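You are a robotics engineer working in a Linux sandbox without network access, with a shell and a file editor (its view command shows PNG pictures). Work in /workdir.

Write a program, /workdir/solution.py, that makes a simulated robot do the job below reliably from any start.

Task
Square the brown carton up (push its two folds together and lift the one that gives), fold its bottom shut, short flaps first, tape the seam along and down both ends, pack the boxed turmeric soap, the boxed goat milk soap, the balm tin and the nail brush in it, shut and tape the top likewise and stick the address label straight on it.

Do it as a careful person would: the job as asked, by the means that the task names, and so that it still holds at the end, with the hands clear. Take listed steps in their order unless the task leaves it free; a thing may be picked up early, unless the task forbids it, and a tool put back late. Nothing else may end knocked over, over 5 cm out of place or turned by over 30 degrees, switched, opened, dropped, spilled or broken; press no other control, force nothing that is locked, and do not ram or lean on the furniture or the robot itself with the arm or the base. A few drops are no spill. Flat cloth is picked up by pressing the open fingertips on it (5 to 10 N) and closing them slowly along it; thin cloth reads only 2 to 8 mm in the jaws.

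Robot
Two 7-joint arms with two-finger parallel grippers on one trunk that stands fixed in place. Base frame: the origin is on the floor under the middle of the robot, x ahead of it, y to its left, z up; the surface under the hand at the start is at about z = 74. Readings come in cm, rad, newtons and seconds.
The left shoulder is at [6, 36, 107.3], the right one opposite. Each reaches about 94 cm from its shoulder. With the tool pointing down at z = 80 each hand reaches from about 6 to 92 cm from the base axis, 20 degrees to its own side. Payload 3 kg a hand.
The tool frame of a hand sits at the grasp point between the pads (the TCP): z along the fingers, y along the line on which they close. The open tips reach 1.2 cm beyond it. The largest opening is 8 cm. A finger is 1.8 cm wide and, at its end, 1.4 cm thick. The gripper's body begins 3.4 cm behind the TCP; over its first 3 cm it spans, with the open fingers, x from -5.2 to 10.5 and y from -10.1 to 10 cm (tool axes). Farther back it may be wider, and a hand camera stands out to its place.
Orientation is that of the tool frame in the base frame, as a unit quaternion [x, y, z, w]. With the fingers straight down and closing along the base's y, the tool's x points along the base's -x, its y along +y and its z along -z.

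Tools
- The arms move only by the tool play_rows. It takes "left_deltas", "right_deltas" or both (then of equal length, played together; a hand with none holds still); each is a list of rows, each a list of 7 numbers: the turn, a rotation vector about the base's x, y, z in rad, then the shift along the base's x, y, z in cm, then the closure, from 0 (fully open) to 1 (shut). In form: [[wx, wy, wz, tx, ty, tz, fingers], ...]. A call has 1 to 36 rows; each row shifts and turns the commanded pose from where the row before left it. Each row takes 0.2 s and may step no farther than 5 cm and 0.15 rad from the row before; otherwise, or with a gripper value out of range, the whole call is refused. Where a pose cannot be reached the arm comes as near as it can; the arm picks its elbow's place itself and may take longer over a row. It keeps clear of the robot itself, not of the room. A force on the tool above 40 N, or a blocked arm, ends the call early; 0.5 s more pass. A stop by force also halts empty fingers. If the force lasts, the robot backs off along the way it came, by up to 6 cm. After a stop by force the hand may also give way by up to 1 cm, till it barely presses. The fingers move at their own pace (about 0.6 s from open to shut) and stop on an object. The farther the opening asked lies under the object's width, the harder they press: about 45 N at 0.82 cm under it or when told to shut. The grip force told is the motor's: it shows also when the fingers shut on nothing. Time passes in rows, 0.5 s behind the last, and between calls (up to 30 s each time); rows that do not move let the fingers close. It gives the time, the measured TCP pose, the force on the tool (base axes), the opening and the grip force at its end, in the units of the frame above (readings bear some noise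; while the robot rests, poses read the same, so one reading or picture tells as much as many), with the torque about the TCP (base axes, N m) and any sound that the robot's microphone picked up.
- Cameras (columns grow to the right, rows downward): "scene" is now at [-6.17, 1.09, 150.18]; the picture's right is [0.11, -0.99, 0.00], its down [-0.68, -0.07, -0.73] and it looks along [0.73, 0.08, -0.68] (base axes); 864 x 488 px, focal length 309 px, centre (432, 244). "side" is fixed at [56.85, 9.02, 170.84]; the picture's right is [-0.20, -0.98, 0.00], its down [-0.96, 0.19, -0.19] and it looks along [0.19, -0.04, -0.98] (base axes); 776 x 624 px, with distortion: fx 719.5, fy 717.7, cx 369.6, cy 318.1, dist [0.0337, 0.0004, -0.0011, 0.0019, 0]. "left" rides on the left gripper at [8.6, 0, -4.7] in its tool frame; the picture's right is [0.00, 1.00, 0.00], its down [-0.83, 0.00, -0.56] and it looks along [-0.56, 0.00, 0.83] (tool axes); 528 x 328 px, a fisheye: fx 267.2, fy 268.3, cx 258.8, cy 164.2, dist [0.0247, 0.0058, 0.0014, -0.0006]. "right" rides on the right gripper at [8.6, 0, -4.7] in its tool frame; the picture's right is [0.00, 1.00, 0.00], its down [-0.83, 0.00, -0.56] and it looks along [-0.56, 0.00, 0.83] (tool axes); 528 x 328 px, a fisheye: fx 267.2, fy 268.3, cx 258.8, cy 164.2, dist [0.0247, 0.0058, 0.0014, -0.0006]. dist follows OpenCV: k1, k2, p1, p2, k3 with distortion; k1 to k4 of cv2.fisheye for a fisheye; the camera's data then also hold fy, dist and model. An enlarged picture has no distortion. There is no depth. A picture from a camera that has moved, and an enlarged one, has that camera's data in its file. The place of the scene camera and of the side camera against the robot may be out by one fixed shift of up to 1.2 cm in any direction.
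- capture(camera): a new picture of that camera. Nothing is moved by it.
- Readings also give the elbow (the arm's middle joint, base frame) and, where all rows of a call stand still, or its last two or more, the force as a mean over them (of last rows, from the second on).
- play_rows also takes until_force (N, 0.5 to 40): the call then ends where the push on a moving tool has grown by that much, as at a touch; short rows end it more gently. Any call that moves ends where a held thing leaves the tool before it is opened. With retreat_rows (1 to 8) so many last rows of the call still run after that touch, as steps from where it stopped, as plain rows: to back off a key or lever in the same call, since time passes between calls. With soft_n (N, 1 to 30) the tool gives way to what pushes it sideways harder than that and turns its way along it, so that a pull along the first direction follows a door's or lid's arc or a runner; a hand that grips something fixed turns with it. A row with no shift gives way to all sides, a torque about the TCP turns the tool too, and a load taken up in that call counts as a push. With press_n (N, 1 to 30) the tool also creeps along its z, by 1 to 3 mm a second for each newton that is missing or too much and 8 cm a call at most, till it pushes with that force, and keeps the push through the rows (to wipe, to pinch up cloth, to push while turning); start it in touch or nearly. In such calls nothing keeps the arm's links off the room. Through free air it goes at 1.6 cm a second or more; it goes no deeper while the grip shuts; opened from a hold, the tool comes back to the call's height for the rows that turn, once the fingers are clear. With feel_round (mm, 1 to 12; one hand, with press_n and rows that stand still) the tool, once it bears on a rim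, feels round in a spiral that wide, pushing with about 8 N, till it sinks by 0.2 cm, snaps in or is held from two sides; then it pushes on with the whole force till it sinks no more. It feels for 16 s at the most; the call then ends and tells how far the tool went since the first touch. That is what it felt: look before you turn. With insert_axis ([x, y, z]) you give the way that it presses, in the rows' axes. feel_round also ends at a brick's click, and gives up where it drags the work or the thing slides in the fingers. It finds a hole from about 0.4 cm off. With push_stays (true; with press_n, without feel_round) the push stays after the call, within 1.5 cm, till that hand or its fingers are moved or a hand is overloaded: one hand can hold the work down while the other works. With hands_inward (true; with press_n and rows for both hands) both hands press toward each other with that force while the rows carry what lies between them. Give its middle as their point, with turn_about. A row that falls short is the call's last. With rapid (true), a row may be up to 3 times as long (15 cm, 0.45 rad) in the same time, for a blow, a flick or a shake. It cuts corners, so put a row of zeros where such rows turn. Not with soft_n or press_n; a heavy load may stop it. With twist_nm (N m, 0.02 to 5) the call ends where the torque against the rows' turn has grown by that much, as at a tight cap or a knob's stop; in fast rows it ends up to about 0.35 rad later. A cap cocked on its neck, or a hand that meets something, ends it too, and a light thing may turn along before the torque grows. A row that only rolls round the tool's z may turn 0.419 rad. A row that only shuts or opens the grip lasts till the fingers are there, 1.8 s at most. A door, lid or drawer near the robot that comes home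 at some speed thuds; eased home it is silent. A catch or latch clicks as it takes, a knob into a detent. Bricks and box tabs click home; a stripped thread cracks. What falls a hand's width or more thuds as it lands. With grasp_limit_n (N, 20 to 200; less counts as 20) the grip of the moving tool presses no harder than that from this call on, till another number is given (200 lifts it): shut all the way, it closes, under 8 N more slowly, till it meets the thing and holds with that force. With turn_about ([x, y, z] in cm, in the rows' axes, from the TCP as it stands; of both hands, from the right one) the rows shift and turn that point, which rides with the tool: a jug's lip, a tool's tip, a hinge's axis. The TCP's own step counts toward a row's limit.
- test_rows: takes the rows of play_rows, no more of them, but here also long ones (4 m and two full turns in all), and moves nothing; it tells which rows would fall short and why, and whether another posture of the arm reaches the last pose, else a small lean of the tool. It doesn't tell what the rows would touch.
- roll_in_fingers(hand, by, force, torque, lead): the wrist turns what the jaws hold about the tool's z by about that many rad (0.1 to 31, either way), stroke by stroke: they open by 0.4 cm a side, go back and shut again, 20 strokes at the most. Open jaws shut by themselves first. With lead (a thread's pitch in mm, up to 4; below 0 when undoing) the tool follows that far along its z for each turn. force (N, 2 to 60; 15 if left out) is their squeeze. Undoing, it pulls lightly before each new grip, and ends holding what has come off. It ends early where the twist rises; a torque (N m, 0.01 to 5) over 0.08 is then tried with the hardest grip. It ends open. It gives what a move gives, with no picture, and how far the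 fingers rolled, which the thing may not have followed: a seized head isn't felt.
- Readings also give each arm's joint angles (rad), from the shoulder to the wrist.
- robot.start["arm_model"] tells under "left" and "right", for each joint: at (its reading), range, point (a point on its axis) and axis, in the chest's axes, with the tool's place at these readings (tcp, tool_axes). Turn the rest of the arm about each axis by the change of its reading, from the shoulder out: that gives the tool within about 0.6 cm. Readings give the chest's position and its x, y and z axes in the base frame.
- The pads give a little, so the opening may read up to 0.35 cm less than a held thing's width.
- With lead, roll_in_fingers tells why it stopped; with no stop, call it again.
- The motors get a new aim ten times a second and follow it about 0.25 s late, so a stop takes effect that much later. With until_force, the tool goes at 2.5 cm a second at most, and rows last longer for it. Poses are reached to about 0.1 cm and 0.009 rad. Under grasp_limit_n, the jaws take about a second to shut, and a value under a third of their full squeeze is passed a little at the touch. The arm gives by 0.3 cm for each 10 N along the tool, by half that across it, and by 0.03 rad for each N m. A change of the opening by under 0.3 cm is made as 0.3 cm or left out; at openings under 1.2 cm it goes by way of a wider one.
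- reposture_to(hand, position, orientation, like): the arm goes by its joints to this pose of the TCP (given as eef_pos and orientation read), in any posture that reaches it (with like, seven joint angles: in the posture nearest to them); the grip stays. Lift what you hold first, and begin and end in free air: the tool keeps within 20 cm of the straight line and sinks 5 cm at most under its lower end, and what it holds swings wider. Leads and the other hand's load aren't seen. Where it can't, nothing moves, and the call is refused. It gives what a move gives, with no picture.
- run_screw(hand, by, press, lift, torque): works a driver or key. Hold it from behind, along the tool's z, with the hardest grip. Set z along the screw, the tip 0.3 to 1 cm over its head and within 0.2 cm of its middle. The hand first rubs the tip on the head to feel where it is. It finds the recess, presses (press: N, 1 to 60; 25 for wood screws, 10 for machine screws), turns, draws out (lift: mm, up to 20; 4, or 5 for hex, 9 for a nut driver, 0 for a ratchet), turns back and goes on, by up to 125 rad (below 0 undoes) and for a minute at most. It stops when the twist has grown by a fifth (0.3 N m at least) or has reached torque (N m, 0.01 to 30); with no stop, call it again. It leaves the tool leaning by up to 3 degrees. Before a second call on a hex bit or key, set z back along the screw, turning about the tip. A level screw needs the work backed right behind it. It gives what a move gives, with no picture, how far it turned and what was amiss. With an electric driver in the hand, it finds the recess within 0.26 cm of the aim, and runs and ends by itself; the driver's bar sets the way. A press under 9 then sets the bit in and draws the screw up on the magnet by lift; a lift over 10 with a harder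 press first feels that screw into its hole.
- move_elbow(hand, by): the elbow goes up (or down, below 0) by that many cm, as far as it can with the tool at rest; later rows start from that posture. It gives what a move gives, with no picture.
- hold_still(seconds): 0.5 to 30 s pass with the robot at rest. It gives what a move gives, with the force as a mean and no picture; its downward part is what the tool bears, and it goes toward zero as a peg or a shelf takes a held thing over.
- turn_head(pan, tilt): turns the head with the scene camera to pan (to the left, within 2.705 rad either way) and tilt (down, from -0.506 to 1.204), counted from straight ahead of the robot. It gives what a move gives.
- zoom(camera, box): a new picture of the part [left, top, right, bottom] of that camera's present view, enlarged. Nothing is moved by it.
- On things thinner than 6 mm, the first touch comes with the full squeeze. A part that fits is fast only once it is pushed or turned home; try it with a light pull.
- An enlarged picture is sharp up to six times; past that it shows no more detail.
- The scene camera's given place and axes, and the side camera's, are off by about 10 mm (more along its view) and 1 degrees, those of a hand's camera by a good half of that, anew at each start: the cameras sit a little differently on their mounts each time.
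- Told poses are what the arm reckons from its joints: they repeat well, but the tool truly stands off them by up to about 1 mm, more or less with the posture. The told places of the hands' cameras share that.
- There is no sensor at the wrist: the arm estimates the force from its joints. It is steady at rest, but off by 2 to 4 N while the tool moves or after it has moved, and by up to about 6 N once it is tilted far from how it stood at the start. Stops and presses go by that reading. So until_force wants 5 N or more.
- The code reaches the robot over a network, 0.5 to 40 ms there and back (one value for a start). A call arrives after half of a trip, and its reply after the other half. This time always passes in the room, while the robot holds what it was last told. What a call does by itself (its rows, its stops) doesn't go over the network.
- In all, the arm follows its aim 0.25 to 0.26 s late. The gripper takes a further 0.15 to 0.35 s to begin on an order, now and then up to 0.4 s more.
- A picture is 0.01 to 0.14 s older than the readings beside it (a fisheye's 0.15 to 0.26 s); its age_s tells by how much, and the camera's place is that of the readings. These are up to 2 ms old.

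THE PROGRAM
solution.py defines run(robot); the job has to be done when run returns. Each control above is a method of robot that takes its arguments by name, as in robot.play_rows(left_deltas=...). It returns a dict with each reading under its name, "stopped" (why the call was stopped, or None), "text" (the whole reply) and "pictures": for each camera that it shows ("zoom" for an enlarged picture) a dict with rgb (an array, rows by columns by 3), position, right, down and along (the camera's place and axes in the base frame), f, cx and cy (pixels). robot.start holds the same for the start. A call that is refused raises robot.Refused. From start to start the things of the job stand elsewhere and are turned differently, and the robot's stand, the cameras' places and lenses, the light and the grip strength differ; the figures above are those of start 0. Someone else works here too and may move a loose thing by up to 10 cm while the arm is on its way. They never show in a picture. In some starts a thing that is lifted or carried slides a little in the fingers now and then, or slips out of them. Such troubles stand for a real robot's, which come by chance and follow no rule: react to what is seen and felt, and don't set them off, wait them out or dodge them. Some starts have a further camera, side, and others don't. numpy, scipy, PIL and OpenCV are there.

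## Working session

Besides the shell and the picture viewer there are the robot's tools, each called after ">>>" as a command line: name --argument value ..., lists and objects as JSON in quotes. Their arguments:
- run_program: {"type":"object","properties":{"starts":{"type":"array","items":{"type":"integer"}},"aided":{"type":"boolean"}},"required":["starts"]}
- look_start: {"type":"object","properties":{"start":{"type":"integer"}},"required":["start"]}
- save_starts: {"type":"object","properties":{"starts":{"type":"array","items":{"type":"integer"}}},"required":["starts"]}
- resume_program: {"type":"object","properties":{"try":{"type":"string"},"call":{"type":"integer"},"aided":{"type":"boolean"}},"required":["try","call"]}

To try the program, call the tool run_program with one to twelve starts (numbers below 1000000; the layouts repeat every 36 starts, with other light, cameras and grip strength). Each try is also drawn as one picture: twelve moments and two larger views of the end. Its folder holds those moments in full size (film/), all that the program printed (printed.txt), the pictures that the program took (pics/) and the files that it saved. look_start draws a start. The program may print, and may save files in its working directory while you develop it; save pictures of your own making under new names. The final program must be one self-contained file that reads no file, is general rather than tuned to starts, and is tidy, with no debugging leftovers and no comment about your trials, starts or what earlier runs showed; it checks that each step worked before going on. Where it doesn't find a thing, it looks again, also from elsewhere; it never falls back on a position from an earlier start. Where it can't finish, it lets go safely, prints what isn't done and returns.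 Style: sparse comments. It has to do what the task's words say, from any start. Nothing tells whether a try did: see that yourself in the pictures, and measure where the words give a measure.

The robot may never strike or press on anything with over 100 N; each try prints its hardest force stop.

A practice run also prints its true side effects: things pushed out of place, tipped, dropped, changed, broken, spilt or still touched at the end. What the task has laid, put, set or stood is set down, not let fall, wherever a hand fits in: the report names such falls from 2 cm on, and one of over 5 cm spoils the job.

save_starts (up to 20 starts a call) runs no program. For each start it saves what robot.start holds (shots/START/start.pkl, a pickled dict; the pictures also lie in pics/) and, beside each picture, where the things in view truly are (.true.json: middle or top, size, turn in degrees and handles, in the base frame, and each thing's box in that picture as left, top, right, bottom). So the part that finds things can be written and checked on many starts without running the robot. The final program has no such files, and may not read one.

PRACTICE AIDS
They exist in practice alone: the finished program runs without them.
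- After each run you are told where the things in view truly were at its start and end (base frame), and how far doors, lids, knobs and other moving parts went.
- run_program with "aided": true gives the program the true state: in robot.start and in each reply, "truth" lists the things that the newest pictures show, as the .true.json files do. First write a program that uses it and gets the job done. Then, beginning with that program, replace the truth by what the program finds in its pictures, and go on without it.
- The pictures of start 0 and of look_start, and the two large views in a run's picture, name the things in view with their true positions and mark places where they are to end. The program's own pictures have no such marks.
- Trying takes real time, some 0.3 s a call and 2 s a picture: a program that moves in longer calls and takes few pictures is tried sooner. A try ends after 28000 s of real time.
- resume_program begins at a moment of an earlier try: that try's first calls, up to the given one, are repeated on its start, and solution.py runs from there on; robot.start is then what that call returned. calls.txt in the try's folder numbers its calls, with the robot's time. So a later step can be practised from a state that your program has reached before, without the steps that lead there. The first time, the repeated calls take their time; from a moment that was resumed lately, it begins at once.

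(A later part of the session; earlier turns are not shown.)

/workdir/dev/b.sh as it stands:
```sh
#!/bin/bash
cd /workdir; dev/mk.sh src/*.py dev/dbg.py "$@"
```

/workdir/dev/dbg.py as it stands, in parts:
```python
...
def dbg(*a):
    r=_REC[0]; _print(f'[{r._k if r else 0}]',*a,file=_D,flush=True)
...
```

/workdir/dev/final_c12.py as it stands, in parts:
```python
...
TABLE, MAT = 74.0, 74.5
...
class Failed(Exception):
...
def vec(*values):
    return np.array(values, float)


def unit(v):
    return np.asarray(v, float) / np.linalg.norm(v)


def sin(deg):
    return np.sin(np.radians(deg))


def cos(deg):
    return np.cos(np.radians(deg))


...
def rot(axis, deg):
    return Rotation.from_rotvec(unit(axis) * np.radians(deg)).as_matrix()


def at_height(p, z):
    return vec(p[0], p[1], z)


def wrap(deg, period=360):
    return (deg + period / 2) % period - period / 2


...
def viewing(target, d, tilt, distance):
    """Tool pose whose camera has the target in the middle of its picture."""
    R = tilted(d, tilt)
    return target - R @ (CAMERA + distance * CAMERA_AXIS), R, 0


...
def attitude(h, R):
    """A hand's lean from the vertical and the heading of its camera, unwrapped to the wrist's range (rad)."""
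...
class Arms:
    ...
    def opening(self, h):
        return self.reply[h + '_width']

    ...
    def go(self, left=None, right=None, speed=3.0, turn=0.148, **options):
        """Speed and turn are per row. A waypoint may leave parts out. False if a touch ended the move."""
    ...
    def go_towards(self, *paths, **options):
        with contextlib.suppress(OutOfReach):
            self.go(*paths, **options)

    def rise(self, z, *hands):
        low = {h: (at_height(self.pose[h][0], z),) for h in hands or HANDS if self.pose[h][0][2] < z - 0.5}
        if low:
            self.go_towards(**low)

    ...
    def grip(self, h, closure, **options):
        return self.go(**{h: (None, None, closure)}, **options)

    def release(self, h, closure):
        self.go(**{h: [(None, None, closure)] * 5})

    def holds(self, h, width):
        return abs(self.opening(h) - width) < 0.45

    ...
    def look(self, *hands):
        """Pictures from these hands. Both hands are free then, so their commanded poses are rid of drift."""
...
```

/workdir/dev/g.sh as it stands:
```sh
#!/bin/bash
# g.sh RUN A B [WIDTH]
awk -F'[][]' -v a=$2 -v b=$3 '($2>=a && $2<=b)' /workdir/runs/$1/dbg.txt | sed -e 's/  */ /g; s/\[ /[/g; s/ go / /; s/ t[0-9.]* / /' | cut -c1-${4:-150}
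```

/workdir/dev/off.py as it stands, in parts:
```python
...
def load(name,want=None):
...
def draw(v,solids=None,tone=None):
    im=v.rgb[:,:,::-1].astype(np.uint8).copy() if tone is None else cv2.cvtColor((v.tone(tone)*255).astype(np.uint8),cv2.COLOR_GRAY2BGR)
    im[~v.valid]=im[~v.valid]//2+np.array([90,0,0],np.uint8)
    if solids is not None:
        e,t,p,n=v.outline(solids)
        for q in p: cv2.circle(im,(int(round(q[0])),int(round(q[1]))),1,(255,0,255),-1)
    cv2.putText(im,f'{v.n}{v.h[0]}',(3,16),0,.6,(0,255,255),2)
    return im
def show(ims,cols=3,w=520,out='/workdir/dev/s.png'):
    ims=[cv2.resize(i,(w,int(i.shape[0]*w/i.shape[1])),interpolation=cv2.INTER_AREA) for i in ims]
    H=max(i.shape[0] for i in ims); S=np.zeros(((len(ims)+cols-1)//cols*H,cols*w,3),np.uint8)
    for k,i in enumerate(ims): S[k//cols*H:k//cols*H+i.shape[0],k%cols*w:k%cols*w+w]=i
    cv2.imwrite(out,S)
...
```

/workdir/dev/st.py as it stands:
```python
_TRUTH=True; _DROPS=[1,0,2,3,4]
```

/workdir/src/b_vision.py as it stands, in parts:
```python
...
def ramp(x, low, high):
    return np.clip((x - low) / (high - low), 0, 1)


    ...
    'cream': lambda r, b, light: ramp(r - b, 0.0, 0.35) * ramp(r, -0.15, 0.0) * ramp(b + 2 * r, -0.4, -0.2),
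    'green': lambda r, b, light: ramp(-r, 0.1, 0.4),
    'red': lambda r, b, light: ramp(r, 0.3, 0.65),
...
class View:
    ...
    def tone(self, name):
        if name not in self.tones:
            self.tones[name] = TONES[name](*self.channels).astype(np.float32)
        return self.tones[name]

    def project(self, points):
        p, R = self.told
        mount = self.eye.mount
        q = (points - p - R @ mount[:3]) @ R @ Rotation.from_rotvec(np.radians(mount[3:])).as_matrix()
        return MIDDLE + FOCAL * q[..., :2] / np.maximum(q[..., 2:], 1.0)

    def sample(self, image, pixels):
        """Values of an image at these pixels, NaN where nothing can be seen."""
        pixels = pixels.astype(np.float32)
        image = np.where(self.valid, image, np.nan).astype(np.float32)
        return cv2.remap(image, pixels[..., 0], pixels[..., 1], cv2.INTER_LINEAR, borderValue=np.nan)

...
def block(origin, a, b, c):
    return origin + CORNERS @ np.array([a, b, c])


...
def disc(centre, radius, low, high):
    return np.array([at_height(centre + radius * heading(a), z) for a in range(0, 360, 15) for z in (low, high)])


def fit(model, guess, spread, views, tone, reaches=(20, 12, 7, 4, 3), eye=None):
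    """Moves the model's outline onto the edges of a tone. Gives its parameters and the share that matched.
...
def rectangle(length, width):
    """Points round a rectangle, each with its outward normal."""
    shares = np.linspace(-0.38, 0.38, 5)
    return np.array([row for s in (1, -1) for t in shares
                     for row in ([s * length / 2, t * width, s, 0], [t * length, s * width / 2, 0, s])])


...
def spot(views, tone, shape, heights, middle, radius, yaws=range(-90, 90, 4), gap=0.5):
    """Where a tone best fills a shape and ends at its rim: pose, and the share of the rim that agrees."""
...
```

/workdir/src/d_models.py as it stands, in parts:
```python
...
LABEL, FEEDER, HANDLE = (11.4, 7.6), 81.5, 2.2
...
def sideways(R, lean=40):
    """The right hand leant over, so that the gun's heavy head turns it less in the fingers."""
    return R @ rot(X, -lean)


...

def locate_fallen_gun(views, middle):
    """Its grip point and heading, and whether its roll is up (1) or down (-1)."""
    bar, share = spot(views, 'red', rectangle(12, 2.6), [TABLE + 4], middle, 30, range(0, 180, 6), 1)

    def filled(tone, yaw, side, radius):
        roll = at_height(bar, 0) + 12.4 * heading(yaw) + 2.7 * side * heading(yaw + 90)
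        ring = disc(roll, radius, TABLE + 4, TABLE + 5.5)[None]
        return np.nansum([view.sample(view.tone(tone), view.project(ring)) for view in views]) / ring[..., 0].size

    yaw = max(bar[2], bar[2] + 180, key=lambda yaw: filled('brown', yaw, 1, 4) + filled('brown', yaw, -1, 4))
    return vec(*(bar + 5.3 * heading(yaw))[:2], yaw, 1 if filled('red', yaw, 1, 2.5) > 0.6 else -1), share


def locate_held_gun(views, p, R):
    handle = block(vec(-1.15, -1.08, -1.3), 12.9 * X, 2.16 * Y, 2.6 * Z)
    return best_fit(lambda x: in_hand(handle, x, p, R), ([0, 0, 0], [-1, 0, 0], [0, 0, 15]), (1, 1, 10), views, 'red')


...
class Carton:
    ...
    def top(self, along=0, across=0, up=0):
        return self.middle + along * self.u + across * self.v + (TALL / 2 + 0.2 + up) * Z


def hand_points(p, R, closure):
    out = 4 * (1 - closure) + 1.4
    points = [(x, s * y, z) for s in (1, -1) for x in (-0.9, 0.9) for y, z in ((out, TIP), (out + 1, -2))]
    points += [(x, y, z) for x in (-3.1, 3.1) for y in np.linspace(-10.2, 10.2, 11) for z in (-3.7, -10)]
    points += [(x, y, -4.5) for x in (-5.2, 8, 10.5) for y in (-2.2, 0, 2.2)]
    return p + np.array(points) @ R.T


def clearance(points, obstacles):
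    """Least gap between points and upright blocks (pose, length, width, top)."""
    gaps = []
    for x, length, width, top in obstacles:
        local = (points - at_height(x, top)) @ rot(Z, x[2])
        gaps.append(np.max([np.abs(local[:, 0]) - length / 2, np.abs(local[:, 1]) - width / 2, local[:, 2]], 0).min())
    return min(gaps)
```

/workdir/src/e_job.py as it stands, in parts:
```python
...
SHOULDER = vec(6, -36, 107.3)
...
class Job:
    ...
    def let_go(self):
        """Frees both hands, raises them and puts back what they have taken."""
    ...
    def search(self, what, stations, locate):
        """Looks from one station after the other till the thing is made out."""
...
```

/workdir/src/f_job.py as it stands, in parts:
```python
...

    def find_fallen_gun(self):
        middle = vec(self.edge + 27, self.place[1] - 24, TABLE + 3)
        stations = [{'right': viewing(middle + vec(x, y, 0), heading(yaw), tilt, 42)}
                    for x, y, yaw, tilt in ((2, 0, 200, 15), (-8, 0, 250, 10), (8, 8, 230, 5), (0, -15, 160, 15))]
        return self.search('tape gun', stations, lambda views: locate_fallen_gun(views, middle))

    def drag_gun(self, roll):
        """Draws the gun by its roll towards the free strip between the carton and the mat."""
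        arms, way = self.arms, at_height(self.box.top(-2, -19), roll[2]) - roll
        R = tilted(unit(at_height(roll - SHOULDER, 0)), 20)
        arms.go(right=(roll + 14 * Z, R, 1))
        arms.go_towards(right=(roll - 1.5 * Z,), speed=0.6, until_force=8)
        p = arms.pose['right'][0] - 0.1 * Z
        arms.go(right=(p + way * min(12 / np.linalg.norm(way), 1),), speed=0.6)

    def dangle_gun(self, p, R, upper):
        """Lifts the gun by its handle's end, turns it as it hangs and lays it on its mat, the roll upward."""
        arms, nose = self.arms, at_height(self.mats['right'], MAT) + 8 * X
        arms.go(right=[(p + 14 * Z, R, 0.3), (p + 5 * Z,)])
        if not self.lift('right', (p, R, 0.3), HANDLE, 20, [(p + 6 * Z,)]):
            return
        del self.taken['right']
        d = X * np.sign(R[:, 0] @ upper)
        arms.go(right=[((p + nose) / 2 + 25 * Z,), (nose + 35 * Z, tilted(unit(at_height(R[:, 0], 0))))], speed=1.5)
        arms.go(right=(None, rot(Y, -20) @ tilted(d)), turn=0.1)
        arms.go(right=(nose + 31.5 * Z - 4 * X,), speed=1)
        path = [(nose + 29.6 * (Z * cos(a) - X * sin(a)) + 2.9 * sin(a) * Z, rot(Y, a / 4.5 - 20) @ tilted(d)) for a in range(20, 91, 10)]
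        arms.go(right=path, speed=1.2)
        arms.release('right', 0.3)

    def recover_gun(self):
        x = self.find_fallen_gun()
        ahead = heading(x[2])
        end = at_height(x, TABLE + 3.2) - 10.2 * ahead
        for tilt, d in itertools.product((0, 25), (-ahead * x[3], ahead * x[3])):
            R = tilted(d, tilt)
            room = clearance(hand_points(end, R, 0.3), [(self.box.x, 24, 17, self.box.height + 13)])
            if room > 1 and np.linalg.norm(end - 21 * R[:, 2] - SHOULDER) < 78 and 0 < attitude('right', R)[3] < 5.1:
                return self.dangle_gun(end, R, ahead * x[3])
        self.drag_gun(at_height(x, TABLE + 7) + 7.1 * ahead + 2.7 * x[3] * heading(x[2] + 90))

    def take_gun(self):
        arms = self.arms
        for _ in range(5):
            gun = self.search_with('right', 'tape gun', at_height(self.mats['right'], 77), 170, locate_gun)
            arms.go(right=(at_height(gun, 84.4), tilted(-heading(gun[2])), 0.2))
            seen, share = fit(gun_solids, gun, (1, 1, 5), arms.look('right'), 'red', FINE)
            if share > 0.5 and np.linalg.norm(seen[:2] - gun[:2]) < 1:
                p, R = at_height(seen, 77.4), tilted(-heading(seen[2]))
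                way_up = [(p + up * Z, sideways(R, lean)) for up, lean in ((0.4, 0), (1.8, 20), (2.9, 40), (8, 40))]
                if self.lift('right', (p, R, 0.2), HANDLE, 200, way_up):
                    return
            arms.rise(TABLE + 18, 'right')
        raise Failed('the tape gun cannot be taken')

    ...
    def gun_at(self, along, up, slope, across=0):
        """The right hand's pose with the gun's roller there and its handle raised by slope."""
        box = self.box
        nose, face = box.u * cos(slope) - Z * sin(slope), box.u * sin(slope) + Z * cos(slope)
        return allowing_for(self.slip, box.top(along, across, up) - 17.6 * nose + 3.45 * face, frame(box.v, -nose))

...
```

View /workdir/runs/095_start151/film.png

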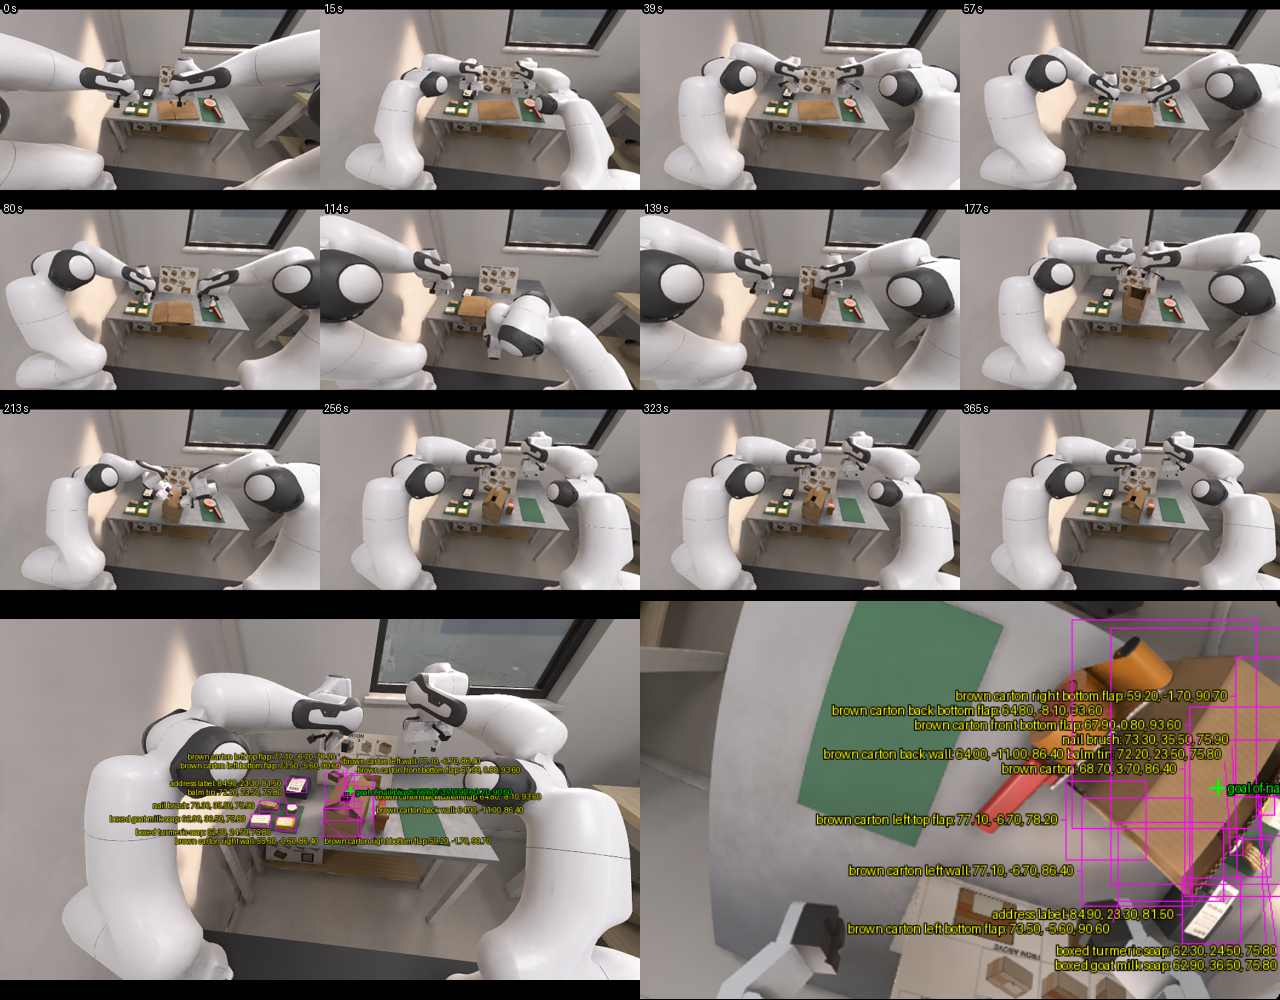

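```bash
cd /workdir; cat > dev/t.py <<'E'
exec(open('/workdir/dev/off.py').read())
V,E,T=load('095_start151',lambda i:i in(160,168))
show([draw(v,tone=t) for v in V['right'][:1] for t in (None,'red','brown','white')],cols=2,w=720)
E
python3 dev/t.py
```

```text
(no output)
```

View /workdir/dev/s.png

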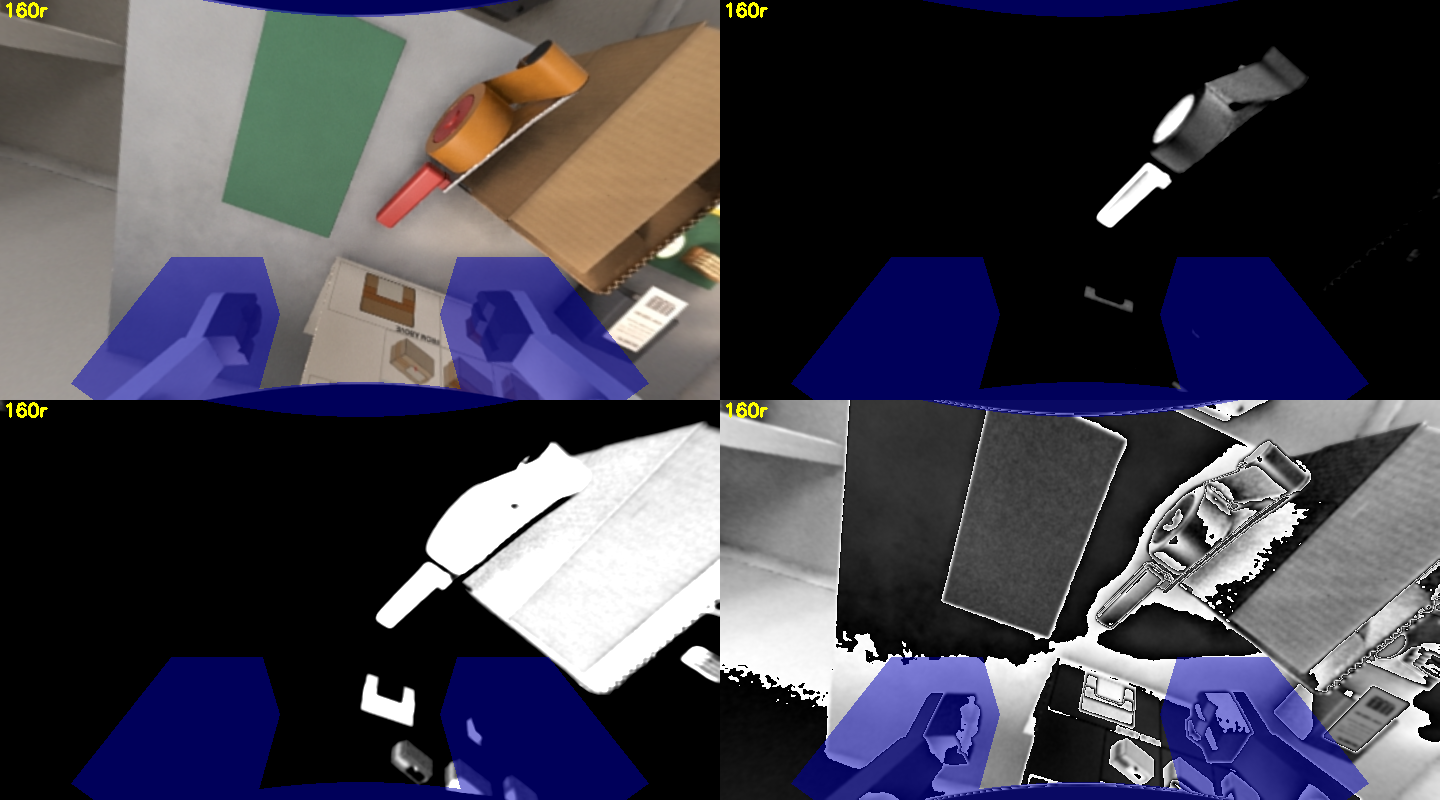

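```bash
cd /workdir; python3 - <<'E'
p='src/f_job.py'; s=open(p).read()
a=s.index('    def find_fallen_gun(self):'); b=s.index('    def take_gun(self):')
s=s[:a]+'''    def find_fallen_gun(self):
        """Its handle's end, heading and slope, and whether its roll is uppermost."""
        arms, middle = self.arms, vec(self.edge + 27, self.place[1] - 24, TABLE + 3)
        stations = [{'right': viewing(middle + vec(x, y, 0), heading(yaw), tilt, 42)}
                    for x, y, yaw, tilt in ((2, 0, 200, 15), (-8, 0, 200, 25), (10, 8, 200, 5), (0, -15, 160, 15))]
        x = self.search('tape gun', stations, lambda views: locate_fallen_gun(views, middle))
        arms.go_towards(right=viewing((at_height(x, x[3]) + 8 * heading(x[2]) + middle) / 2, heading(260), 0, 40))
        views = self.views + arms.look('right')
        x, share = fit(handle_solids, x, (3, 3, 15, 3, 20), views, 'crimson', (30, 20, 12, 7, 4, 3))
        core = at_height(x, 0) + 18.85 * heading(x[2]) + 2.7 * heading(x[2] + 90)
        return x, abs(x[4]) < 8 and filled(views, 'crimson', disc(core, 2.5, x[3] + 2.5, x[3] + 2.6)) > 0.7

    def way_to(self, headings, *places):
        """Axes with which the right hand reaches these places clear of the carton, or None."""
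        carton = [(self.box.x, 24, 17, self.box.height + 13)]
        for R in (tilted(heading(yaw), tilt) for tilt in (0, 25) for yaw in headings):
            if 0 < attitude('right', R)[3] < 5.1 and all(
                    np.linalg.norm(p - 21 * R[:, 2] - SHOULDER) < 78 and clearance(hand_points(p, R, 0.3), carton) > 1 for p in places):
                return R

    def drag_gun(self, x):
        """Draws the gun by its roll towards the near end of its mat."""
        arms, roll = self.arms, at_height(x, TABLE + 7) + 18.85 * heading(x[2])
        shift = 12 * unit(at_height(self.box.top(-6, -22) - roll, 0))
        R = self.way_to(range(0, -300, -30), roll, roll + shift)
        if R is None:
            raise Failed('the tape gun lies out of reach')
        arms.go(right=[(at_height(roll, 102), R, 1), (roll + 8 * Z,)])
        arms.go(right=(roll - 1.5 * Z,), speed=0.6, until_force=8)
        p = arms.pose['right'][0]
        arms.go(right=[(p - 0.2 * Z,), (p - 0.2 * Z + shift,)], speed=0.6)

    def dangle_gun(self, p, R, upper):
        """Lifts the gun by its handle's end and lays it on its mat; the side that swings to upper comes uppermost."""
        arms, nose = self.arms, at_height(self.mats['right'], MAT) + 8 * X
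        arms.go(right=[(at_height(p, 102), R, 0.3), (p + 5 * Z,)])
        arms.go(right=(p,), speed=1, until_force=12)
        arms.grip('right', 1, grasp_limit_n=20)
        if arms.holds('right', HANDLE + 0.2):
            on_edge, d = arms.opening('right') > HANDLE + 0.2, X * np.sign(R[:, 0] @ upper)
            arms.go(right=[(p + 6 * Z,), ((p + nose) / 2 + 25 * Z,), (nose + 35 * Z, tilted(unit(R[:, 0] * (X + Y))))], speed=1.5)
            arms.go(right=(None, rot(Y, -20) @ tilted(d)), turn=0.1)
            path = [(nose + 30 * (Z * cos(a) - X * sin(a)) + 2.9 * sin(a) * Z, rot(Y, a / 4.5 - 20) @ tilted(d)) for a in range(10, 91, 10)]
            if on_edge:
                path[-1] = path[-1][0] + 3 * Z, sideways(tilted(d), 45)
            arms.go(right=[(nose + 32 * Z - X,), *path], speed=1.2)
        arms.release('right', 0.3)

    def recover_gun(self):
        """Gets a gun that has slipped out back onto its mat, the roll uppermost."""
        for _ in range(8):
            x, roll_up = self.find_fallen_gun()
            ahead = heading(x[2])
            p = at_height(x, max(x[3], TABLE + 2)) + 1.6 * ahead
            if roll_up and abs(wrap(x[2])) < 45 and np.linalg.norm((p + 14 * ahead - self.mats['right'])[:2]) < 12:
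                return
            R = self.way_to((x[2] + 180, x[2]), p)
            if R is None:
                self.drag_gun(x)
            else:
                self.dangle_gun(p, R, ahead if roll_up else -ahead)
            self.arms.rise(102, 'right')
        raise Failed('the tape gun cannot be brought back to its mat')

'''+s[b:]
open(p,'w').write(s)
p='src/d_models.py'; s=open(p).read()
a=s.index('def locate_fallen_gun('); b=s.index('def locate_held_gun(')
s=s[:a]+'''def handle_solids(x):
    """From the place of its end, its heading, the height of its end and its slope."""
    R = rot(Z, x[2]) @ rot(Y, -x[4])
    return [at_height(x, x[3]) + block(vec(0, -1.2, -1.2), 12.5 * X, 2.4 * Y, 2.4 * Z) @ R.T]


def filled(views, tone, points):
    values = np.array([view.sample(view.tone(tone), view.project(points[None])) for view in views])
    return np.nansum(values) / (np.isfinite(values).sum() + 1)


def locate_fallen_gun(views, middle):
    bar, share = spot(views, 'crimson', rectangle(11, 2.8), [TABLE + 3.5], middle, 30, range(0, 180, 6), 1)
    yaw = max(bar[2], bar[2] + 180, key=lambda yaw: filled(views, 'red', disc(bar + 12 * heading(yaw), 4, TABLE + 4, TABLE + 6)))
    return vec(*(bar - 6 * heading(yaw))[:2], yaw, TABLE + 3, 0), share


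'''+s[b:]
open(p,'w').write(s)
p='src/b_vision.py'; s=open(p).read()
s=s.replace("""    'green':""","""    'crimson': lambda r, b, light: ramp(r + b, 0.15, 0.55) * ramp(r, 0.3, 0.5),
    'green':""",1)
open(p,'w').write(s)
E
cat > dev/drop.py <<'E'
def _tg():
    t=_T.get('red tape gun')
    if not t or 'handles' not in t: return None
    C,H=np.array(t['centre']),np.array(t['handles'][0]); return f"H{H} C-H{C-H} yaw {t['yaw']} tilt {t['tilt']}"
_ff=Job.find_fallen_gun
def _ff2(self):
    x,up=_ff(self); dbg('FALLEN',x,up,'H',handle_solids(x)[0].mean(0),'| TRUE',_tg()); return x,up
Job.find_fallen_gun=_ff2
def _drops(self):
    arms=self.arms
    for kind in _DROPS:
        self.slip=np.zeros(3); self.take_gun(); low=TABLE+5-self.box.top()[2]
        path=[self.gun_at(15,low,55,-17),self.gun_at(15,low,90,-13.5),self.gun_at(15,(low-4.3)/2,96,-7),self.gun_at(15,-4.3,102)]
        if kind<4: arms.go(right=path[:kind+1],speed=2)
        elif kind==4: arms.go(right=[(vec(64,-36,88),sideways(tilted(-X))),self.gun_at(-11,-2,55,-14)],speed=2.5)
        try: arms.release('right',0.5)
        except Failed as e: dbg('rel',e)
        self.lost['right']=self.taken.pop('right'); arms.rise(TABLE+32,'right')
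        dbg('DROPPED',kind)
        for k in range(3):
            try: self.recover_gun(); break
            except Failed as e: dbg('FAIL',e); self.let_go()
        else: break
        dbg('RECOVERED',kind)
    raise _End
class _End(BaseException): pass
_drops.__name__='tape'; Job.tape=_drops
_run=run
def run(robot):
    try: _run(robot)
    except _End: pass
E
echo "_DROPS=[1,0,2,3,4]" > dev/st.py; dev/b.sh dev/st.py dev/drop.py @095_start151 157
```

```text
(no output)
```

>>> resume_program --try "095_start151" --call 157 --aided true

```text
start 151: the program ran to its end; ended at 777 s after 279 calls; force stops 0; side effects: none; picture: runs/096_start151/film.png
truly, at the start (base frame, cm): brown carton middle [68.8, -0.1, 74.2], turned -81.0 degrees; boxed turmeric soap middle [62.3, 24.5, 75.8], turned -90.0 degrees; brown carton inside top [64.7, -0.7, 81.8], turned -81.0 degrees; boxed goat milk soap middle [62.9, 36.5, 75.8], turned -86.0 degrees; balm tin middle [72.2, 23.5, 75.8], turned -93.0 degrees; nail brush middle [73.3, 35.5, 75.9], turned -99.0 degrees; address label middle [84.9, 23.3, 81.5], turned -97.0 degrees; brown carton left bottom flap middle [60.2, 2.2, 74.8], turned to 0.0 degrees (shut 90.0, open 0.0); brown carton front bottom flap middle [60.3, -1.4, 74.2], turned to 0.0 degrees (shut 90.0, open 0.0); brown carton back bottom flap middle [62.6, -16.2, 75.1], turned to 0.0 degrees (shut 90.0, open 0.0); brown carton left wall middle [68.3, 3.4, 74.8], turned to 2.0 degrees (shut 90.0, open 0.0); goods mat middle [67.8, 30.2, 74.2], turned -93.0 degrees; brown carton back wall middle [71.1, -14.9, 75.1], turned to 178.0 degrees (shut 90.0, open 0.0); brown carton left top flap middle [76.5, 4.7, 74.8], turned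 to 0.0 degrees (shut 90.0, open 0.0); brown carton front top flap middle [77.4, 1.2, 74.2], turned to 0.0 degrees (shut 90.0, open 0.0); brown carton back top flap middle [79.7, -13.6, 75.1], turned to 0.0 degrees (shut 90.0, open 0.0)
truly, at the end (base frame, cm): brown carton middle [69.4, 4.6, 86.4], turned 162.0 degrees; boxed turmeric soap middle [62.3, 24.5, 75.8], turned -90.0 degrees; brown carton inside top [66.9, -2.6, 90.6], turned 162.0 degrees; boxed goat milk soap middle [62.9, 36.5, 75.8], turned -86.0 degrees; balm tin middle [72.2, 23.5, 75.8], turned -93.0 degrees; nail brush middle [73.3, 35.5, 75.9], turned -99.0 degrees; address label middle [84.9, 23.3, 81.5], turned -97.0 degrees; brown carton front bottom flap middle [68.4, 1.8, 93.6], turned to 51.3 degrees (shut 90.0, open 0.0); brown carton back bottom flap middle [65.3, -7.1, 93.6], turned to 50.4 degrees (shut 90.0, open 0.0); brown carton left bottom flap middle [73.8, -4.9, 90.6], turned to 93.4 degrees (shut 90.0, open 0.0); brown carton back wall middle [64.3, -9.9, 86.4], turned to 90.8 degrees (shut 90.0, open 0.0); brown carton left wall middle [77.4, -6.2, 86.4], turned to 89.2 degrees (shut 90.0, open 0.0); red tape gun middle [68.0, -20.3, 78.9], turned 132.0 degrees; brown carton right bottom flap middle [59.8, -0.3, 90.7], turned to 92.4 degrees (shut 90.0, open 0.0); tape mat middle [73.9, -41.9, 74.2], turned -90.0 degrees; brown carton right wall middle [56.2, 0.9, 86.4], turned to 89.2 degrees (shut 90.0, open 0.0)
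truly, parts that move: brown carton left bottom flap turns from 90 (shut) to 0 (open) degrees: 0 at the start, 0 to 93.5 on the way, 93.4 at the end; brown carton front bottom flap turns from 90 (shut) to 0 (open) degrees: 0 at the start, 0 to 51.4 on the way, 51.3 at the end; brown carton back bottom flap turns from 90 (shut) to 0 (open) degrees: 0 at the start, 0 to 50.5 on the way, 50.4 at the end; brown carton left wall turns from 90 (shut) to 0 (open) degrees: 2 at the start, 2 to 89.3 on the way, 89.2 at the end; brown carton back wall turns from 90 (shut) to 0 (open) degrees: 178 at the start, 90.7 to 178 on the way, 90.8 at the end; brown carton left top flap turns from 90 (shut) to 0 (open) degrees: 0 at the start, 0 to 0 on the way, 0 at the end; brown carton front top flap turns from 90 (shut) to 0 (open) degrees: 0 at the start, 0 to 0.9 on the way, 0.9 at the end; brown carton back top flap turns from 90 (shut) to 0 (open) degrees: 0 at the start, 0 to 0.9 on the way, 0.9 at the end
```

```bash
cd /workdir; dev/g.sh 096_start151 158 215 170 | grep -v -E "find_fallen|FIT" | cut -c1-170; grep -E "FALLEN|FAIL|RECOV|DROPPED" runs/096_start151/dbg.txt | sed 's/  */ /g' | sed -n 5,14p
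```

```text
[163] FALLEN [84.96 -23.35 162.79 75.9 17.49] False H [79.27 -21.58 77.78] | TRUE None
[164] dangle_gun:1155 r [83.48 -22.85 81.04] F[-2 1 0] w5.6 M[-0.1 -0. 0.2]
[165] dangle_gun:1156 r [83.51 -22.81 77.52] F[-2 0 2] w5.6 M[0.1 0. 0.3] >> stopped in row 5 (right hand): the force on the tool changed by as much as was asked; the com
[166] dangle_gun:1157 r [83.43 -22.86 77.54] F[-1 -1 1] w3.4 M[0. 0.1 0.4]
[167] dangle_gun:1166 r [83.43 -22.87 77.54] F[-1 0 1] w5.6 M[0. 0. 0.3]
[168] recover_gun:1181 r [83.48 -22.82 102.08] F[0 0 0] w5.6 M[0. 0.1 0.2]
[174] FALLEN [84.7 -23.99 155.95 76.25 9.84] False H [79.08 -21.48 77.32] | TRUE None
[175] dangle_gun:1155 r [83.3 -23.31 81.26] F[-1 -2 1] w5.59 M[0.2 -0.1 0.4]
[176] dangle_gun:1156 r [83.28 -23.25 77.54] F[-1 -1 2] w5.59 M[-0.1 -0.1 0.1] >> stopped in row 5 (right hand): the force on the tool changed by as much as was asked; th
[177] dangle_gun:1157 r [83.25 -23.36 77.57] F[-2 0 2] w3.49 M[0. 0. 0.3]
[178] dangle_gun:1166 r [83.28 -23.32 77.48] F[-1 0 0] w5.59 M[-0.1 0. 0.2]
[179] recover_gun:1181 r [83.27 -23.27 101.97] F[-1 -1 -2] w5.59 M[0.1 0.1 0.3]
[185] FALLEN [84.27 -24.3 158.73 75.93 17.64] False H [78.72 -22.13 77.83] | TRUE None
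[186] dangle_gun:1155 r [82.85 -23.8 80.97] F[-2 0 0] w5.59 M[0. -0.1 0.4]
[187] dangle_gun:1156 r [82.87 -23.78 77.44] F[-2 0 1] w5.59 M[0.1 -0.1 0.2] >> stopped in row 5 (right hand): the force on the tool changed by as much as was asked; the 
[188] dangle_gun:1157 r [82.79 -23.8 77.45] F[-1 0 -1] w3.4 M[0.1 0.1 0.2]
[189] dangle_gun:1166 r [82.79 -23.8 77.46] F[-1 0 -1] w5.6 M[0.1 -0.1 0.2]
[190] recover_gun:1181 r [82.74 -23.82 102.02] F[0 1 0] w5.6 M[-0.1 0. 0.2]
[196] FALLEN [83.89 -24.8 155.68 76.02 15.43] False H [78.4 -22.31 77.68] | TRUE None
[197] dangle_gun:1155 r [82.43 -24.13 81.08] F[0 0 1] w5.59 M[0. 0.2 0.3]
[198] dangle_gun:1156 r [82.41 -24.04 77.51] F[-1 -1 2] w5.59 M[0.1 0.1 0.1] >> stopped in row 5 (right hand): the force on the tool changed by as much as was asked; the 
[199] dangle_gun:1157 r [82.36 -24.12 77.53] F[-1 -1 0] w3.42 M[-0. 0.1 0.1]
[200] dangle_gun:1166 r [82.45 -24.1 77.51] F[0 0 0] w5.61 M[-0.3 -0. -0. ]
[201] recover_gun:1181 r [82.36 -24.09 102.05] F[-1 0 1] w5.61 M[-0.1 0.1 0.1]
[207] FALLEN [83.58 -25.3 153.19 76.27 13.96] False H [78.17 -22.56 77.78] | TRUE None
[208] dangle_gun:1155 r [82.14 -24.57 81.37] F[-1 0 0] w5.6 M[-0.1 0.2 -0. ]
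[209] dangle_gun:1156 r [82.12 -24.58 76.29] F[-1 0 0] w5.6 M[-0. -0.1 0.2]
[210] dangle_gun:1157 r [82.13 -24.57 76.3 ] F[0 0 0] w3.49 M[0. -0.1 0.2]
[211] dangle_gun:1166 r [82.13 -24.56 76.3 ] F[0 0 0] w5.59 M[-0. -0.1 0.2]
[212] recover_gun:1181 r [82.07 -24.66 102.03] F[0 0 0] w5.59 M[0.1 -0.1 0.2]
[196] FALLEN [ 83.89 -24.8 155.68 76.02 15.43] False H [ 78.4 -22.31 77.68] | TRUE None
[207] FALLEN [ 83.58 -25.3 153.19 76.27 13.96] False H [ 78.17 -22.56 77.78] | TRUE None
[218] FALLEN [ 83.36 -25.7 153.54 76.08 16.77] False H [ 78. -23.04 77.88] | TRUE None
[229] FALLEN [ 83.13 -26.11 151.91 76.08 16.47] False H [ 77.84 -23.29 77.86] | TRUE None
[240] FALLEN [ 82.87 -26.62 149.99 76.2 15.43] False H [ 77.65 -23.61 77.87] | TRUE None
[245] FAIL the tape gun cannot be brought back to its mat
[256] FALLEN [ 82.58 -27.15 148.58 76.27 15.62] False H [ 77.44 -24.02 77.96] | TRUE H[ 77.9 -23.9 77.2] C-H[-8.2 4.5 1.7] yaw 151.0 tilt 90
[267] FALLEN [ 82.28 -27.67 147.19 76.26 16.03] False H [ 77.23 -24.42 77.99] | TRUE H[ 77.6 -24.3 77.2] C-H[-8. 4.8 1.7] yaw 149.0 tilt 90
[278] FALLEN [ 81.98 -28.22 144.58 76.45 13.66] False H [ 77.03 -24.7 77.93] | TRUE H[ 77.4 -24.6 77.2] C-H[-7.9 5. 1.7] yaw 148.0 tilt 90
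[289] FALLEN [ 81.68 -28.59 144.11 76.39 15.55] False H [ 76.8 -25.06 78.07] | TRUE H[ 77.2 -24.9 77.2] C-H[-7.8 5.1 1.7] yaw 146.0 tilt 90
```

```bash
cd /workdir; python3 - <<'E'
p='src/f_job.py'; s=open(p).read()
s=s.replace("clearance(hand_points(p, R, 0.3), carton)","clearance(hand_points(p, R, 0), carton)")
s=s.replace("arms.go(right=[(at_height(p, 102), R, 0.3), (p + 5 * Z,)])","arms.go(right=[(at_height(p, 102), R, 0), (p + 5 * Z,)])")
s=s.replace("""        if arms.holds('right', HANDLE + 0.2):
            on_edge, d = arms.opening('right') > HANDLE + 0.2,""","""        if 1.7 < arms.opening('right') < 4.2:
            on_edge, d = arms.opening('right') > 2.9,""")
s=s.replace("""speed=1.2)
        arms.release('right', 0.3)""","""speed=1.2)
        arms.release('right', 0)""")
open(p,'w').write(s)
p='src/d_models.py'; s=open(p).read()
s=s.replace("block(vec(0, -1.2, -1.2), 12.5 * X, 2.4 * Y, 2.4 * Z)","block(vec(0, -1.3, -1.3), 12.5 * X, 2.6 * Y, 2.6 * Z)")
open(p,'w').write(s)
E
dev/b.sh dev/st.py dev/drop.py @095_start151 157
```

```text
(no output)
```

>>> resume_program --try "095_start151" --call 157 --aided true

```text
start 151: the program ran to its end; ended at 313 s after 37 calls; force stops 0; side effects: none; picture: runs/097_start151/film.png
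truly, at the start (base frame, cm): brown carton middle [68.8, -0.1, 74.2], turned -81.0 degrees; boxed turmeric soap middle [62.3, 24.5, 75.8], turned -90.0 degrees; brown carton inside top [64.7, -0.7, 81.8], turned -81.0 degrees; boxed goat milk soap middle [62.9, 36.5, 75.8], turned -86.0 degrees; balm tin middle [72.2, 23.5, 75.8], turned -93.0 degrees; nail brush middle [73.3, 35.5, 75.9], turned -99.0 degrees; address label middle [84.9, 23.3, 81.5], turned -97.0 degrees; brown carton left bottom flap middle [60.2, 2.2, 74.8], turned to 0.0 degrees (shut 90.0, open 0.0); brown carton front bottom flap middle [60.3, -1.4, 74.2], turned to 0.0 degrees (shut 90.0, open 0.0); brown carton back bottom flap middle [62.6, -16.2, 75.1], turned to 0.0 degrees (shut 90.0, open 0.0); brown carton left wall middle [68.3, 3.4, 74.8], turned to 2.0 degrees (shut 90.0, open 0.0); goods mat middle [67.8, 30.2, 74.2], turned -93.0 degrees; brown carton back wall middle [71.1, -14.9, 75.1], turned to 178.0 degrees (shut 90.0, open 0.0); brown carton left top flap middle [76.5, 4.7, 74.8], turned to 0.0 degrees (shut 90.0, open 0.0); brown carton front top flap middle [77.4, 1.2, 74.2], turned to 0.0 degrees (shut 90.0, open 0.0); brown carton back top flap middle [79.7, -13.6, 75.1], turned to 0.0 degrees (shut 90.0, open 0.0)
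truly, at the end (base frame, cm): brown carton middle [68.5, 3.2, 86.4], turned 163.0 degrees; boxed turmeric soap middle [62.3, 24.5, 75.8], turned -90.0 degrees; brown carton inside top [66.3, -4.2, 90.6], turned 163.0 degrees; boxed goat milk soap middle [62.9, 36.5, 75.8], turned -86.0 degrees; balm tin middle [72.2, 23.5, 75.8], turned -93.0 degrees; nail brush middle [73.3, 35.5, 75.9], turned -99.0 degrees; address label middle [84.9, 23.3, 81.5], turned -97.0 degrees; brown carton front bottom flap middle [67.7, 0.3, 93.6], turned to 51.4 degrees (shut 90.0, open 0.0); brown carton back bottom flap middle [64.8, -8.7, 93.6], turned to 50.5 degrees (shut 90.0, open 0.0); tape mat middle [75.0, -39.6, 74.2], turned -92.0 degrees; brown carton right bottom flap middle [59.2, -2.1, 90.7], turned to 92.5 degrees (shut 90.0, open 0.0); brown carton left bottom flap middle [73.3, -6.2, 90.6], turned to 93.5 degrees (shut 90.0, open 0.0); red tape gun middle [90.1, -24.0, 76.9], turned 106.0 degrees; brown carton left wall middle [77.0, -7.4, 86.4], turned to 89.3 degrees (shut 90.0, open 0.0); brown carton right wall middle [55.5, -1.0, 86.4], turned to 89.3 degrees (shut 90.0, open 0.0); brown carton back wall middle [64.0, -11.5, 86.4], turned to 90.7 degrees (shut 90.0, open 0.0)
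truly, parts that move: brown carton left bottom flap turns from 90 (shut) to 0 (open) degrees: 0 at the start, 0 to 93.5 on the way, 93.5 at the end; brown carton front bottom flap turns from 90 (shut) to 0 (open) degrees: 0 at the start, 0 to 51.4 on the way, 51.4 at the end; brown carton back bottom flap turns from 90 (shut) to 0 (open) degrees: 0 at the start, 0 to 50.5 on the way, 50.5 at the end; brown carton left wall turns from 90 (shut) to 0 (open) degrees: 2 at the start, 2 to 89.3 on the way, 89.3 at the end; brown carton back wall turns from 90 (shut) to 0 (open) degrees: 178 at the start, 90.7 to 178 on the way, 90.7 at the end; brown carton left top flap turns from 90 (shut) to 0 (open) degrees: 0 at the start, 0 to 0 on the way, 0 at the end; brown carton front top flap turns from 90 (shut) to 0 (open) degrees: 0 at the start, 0 to 0.9 on the way, 0.9 at the end; brown carton back top flap turns from 90 (shut) to 0 (open) degrees: 0 at the start, 0 to 0.9 on the way, 0.9 at the end
```

```bash
cd /workdir; dev/g.sh 097_start151 158 215 170 | grep -v -E "find_fallen" | cut -c1-170;  cat > dev/t.py <<'E'
exec(open('/workdir/dev/off.py').read())
V,E,T=load(sys.argv[1],lambda i:i>int(sys.argv[2]))
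show([draw(v) for v in V['right'][:int(sys.argv[3])]],cols=2,w=600)
E
python3 dev/t.py 097_start151 157 4
```

```text
[163] FALLEN [85.03 -23.2 162.16 75.74 16.11] False H [79.32 -21.36 77.47] | TRUE None
[164] dangle_gun:1155 r [83.53 -22.66 81.02] F[-2 0 0] w7.99 M[-0.1 -0. 0.2]
[165] dangle_gun:1156 r [83.46 -22.68 77.51] F[-2 0 2] w7.99 M[0.1 0. 0.2] >> stopped in row 5 (right hand): the force on the tool changed by as much as was asked; the co
[166] dangle_gun:1157 r [83.44 -22.73 77.52] F[-1 0 1] w3.42 M[-0. -0.1 0.3]
[167] dangle_gun:1160 r [83.22 -33. 102.37] F[-2 1 0] w1.89 M[-0.2 0. 0.2] >> stopped in row 20 (right hand): the held thing left the tool; the commanded pose is now the 
[167] FAIL a thing slipped out of the fingers
[167] MISHAP a thing slipped out of the fingers ['recover_gun:1180', 'dangle_gun:1160', 'go:375'] stopped in row 20 (right hand): the held thing left the tool; the comman
[168] let_go:711 l [68.89 4.06 107.41] F[1 1 1] w3.21 e28
[169] let_go:712 l [68.79 4.08 112.38] F[0 0 0] w3.21 e27
[170] let_go:711 r [83.2 -33.01 102.39] F[-1 0 0] w3.21
[171] let_go:712 r [81.57 -32.54 107.07] F[0 -1 -1] w3.21
[172] let_go:713 r [81.66 -32.57 108.34] F[1 1 -1] w3.21
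[178] FALLEN [96.21 -37.96 103.84 76.48 -3.51] True H [94.72 -31.9 76.1 ] | TRUE None
[178] FAIL the tape gun lies out of reach
[178] MISHAP the tape gun lies out of reach ['recover_gun:1178', 'drag_gun:1146'] None
[179] let_go:711 l [68.81 4.09 112.39] F[0 0 1] w3.21 e28
[180] let_go:712 l [68.8 4.09 117.35] F[1 0 1] w3.21 e27
[181] let_go:711 r [82.56 -39.95 106.39] F[0 -1 0] w7.98
[182] let_go:712 r [82.45 -40. 106.66] F[0 0 -2] w7.98 >> right hand out of reach, approached as far as the arm can: row 1 (row 1: the arm is stretched; short by 0.7 cm a
[183] let_go:713 r [82.29 -39.9 107.51] F[0 0 0] w7.98 >> right hand out of reach, approached as far as the arm can: row 1 (row 1: the arm is stretched; short by 1.0 cm a
[189] FALLEN [96.04 -37.95 104.15 76.62 -2.32] True H [94.52 -31.89 76.37] | TRUE H[94.4 -32.5 76.9] C-H[-4.3 8.5 0. ] yaw 106.0 tilt 0
[189] FAIL the tape gun lies out of reach
[189] MISHAP the tape gun lies out of reach ['recover_gun:1178', 'drag_gun:1146'] None
[190] let_go:711 l [68.79 4.05 117.38] F[-1 0 0] w3.21 e27
[191] let_go:712 l [68.74 4.07 122.4 ] F[1 -2 1] w3.21 e25
[192] let_go:711 r [84.12 -42.57 105.28] F[0 1 1] w7.98
[193] let_go:712 r [84.12 -42.57 105.28] F[0 1 1] w7.98 >> right hand out of reach, approached as far as the arm can: row 1 (row 1: the arm is stretched; short by 1.1 cm 
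[194] let_go:713 r [83.89 -42.51 105.99] F[0 -1 0] w7.98 >> right hand out of reach, approached as far as the arm can: row 1 (row 1: the arm is stretched; short by 0.9 cm
```

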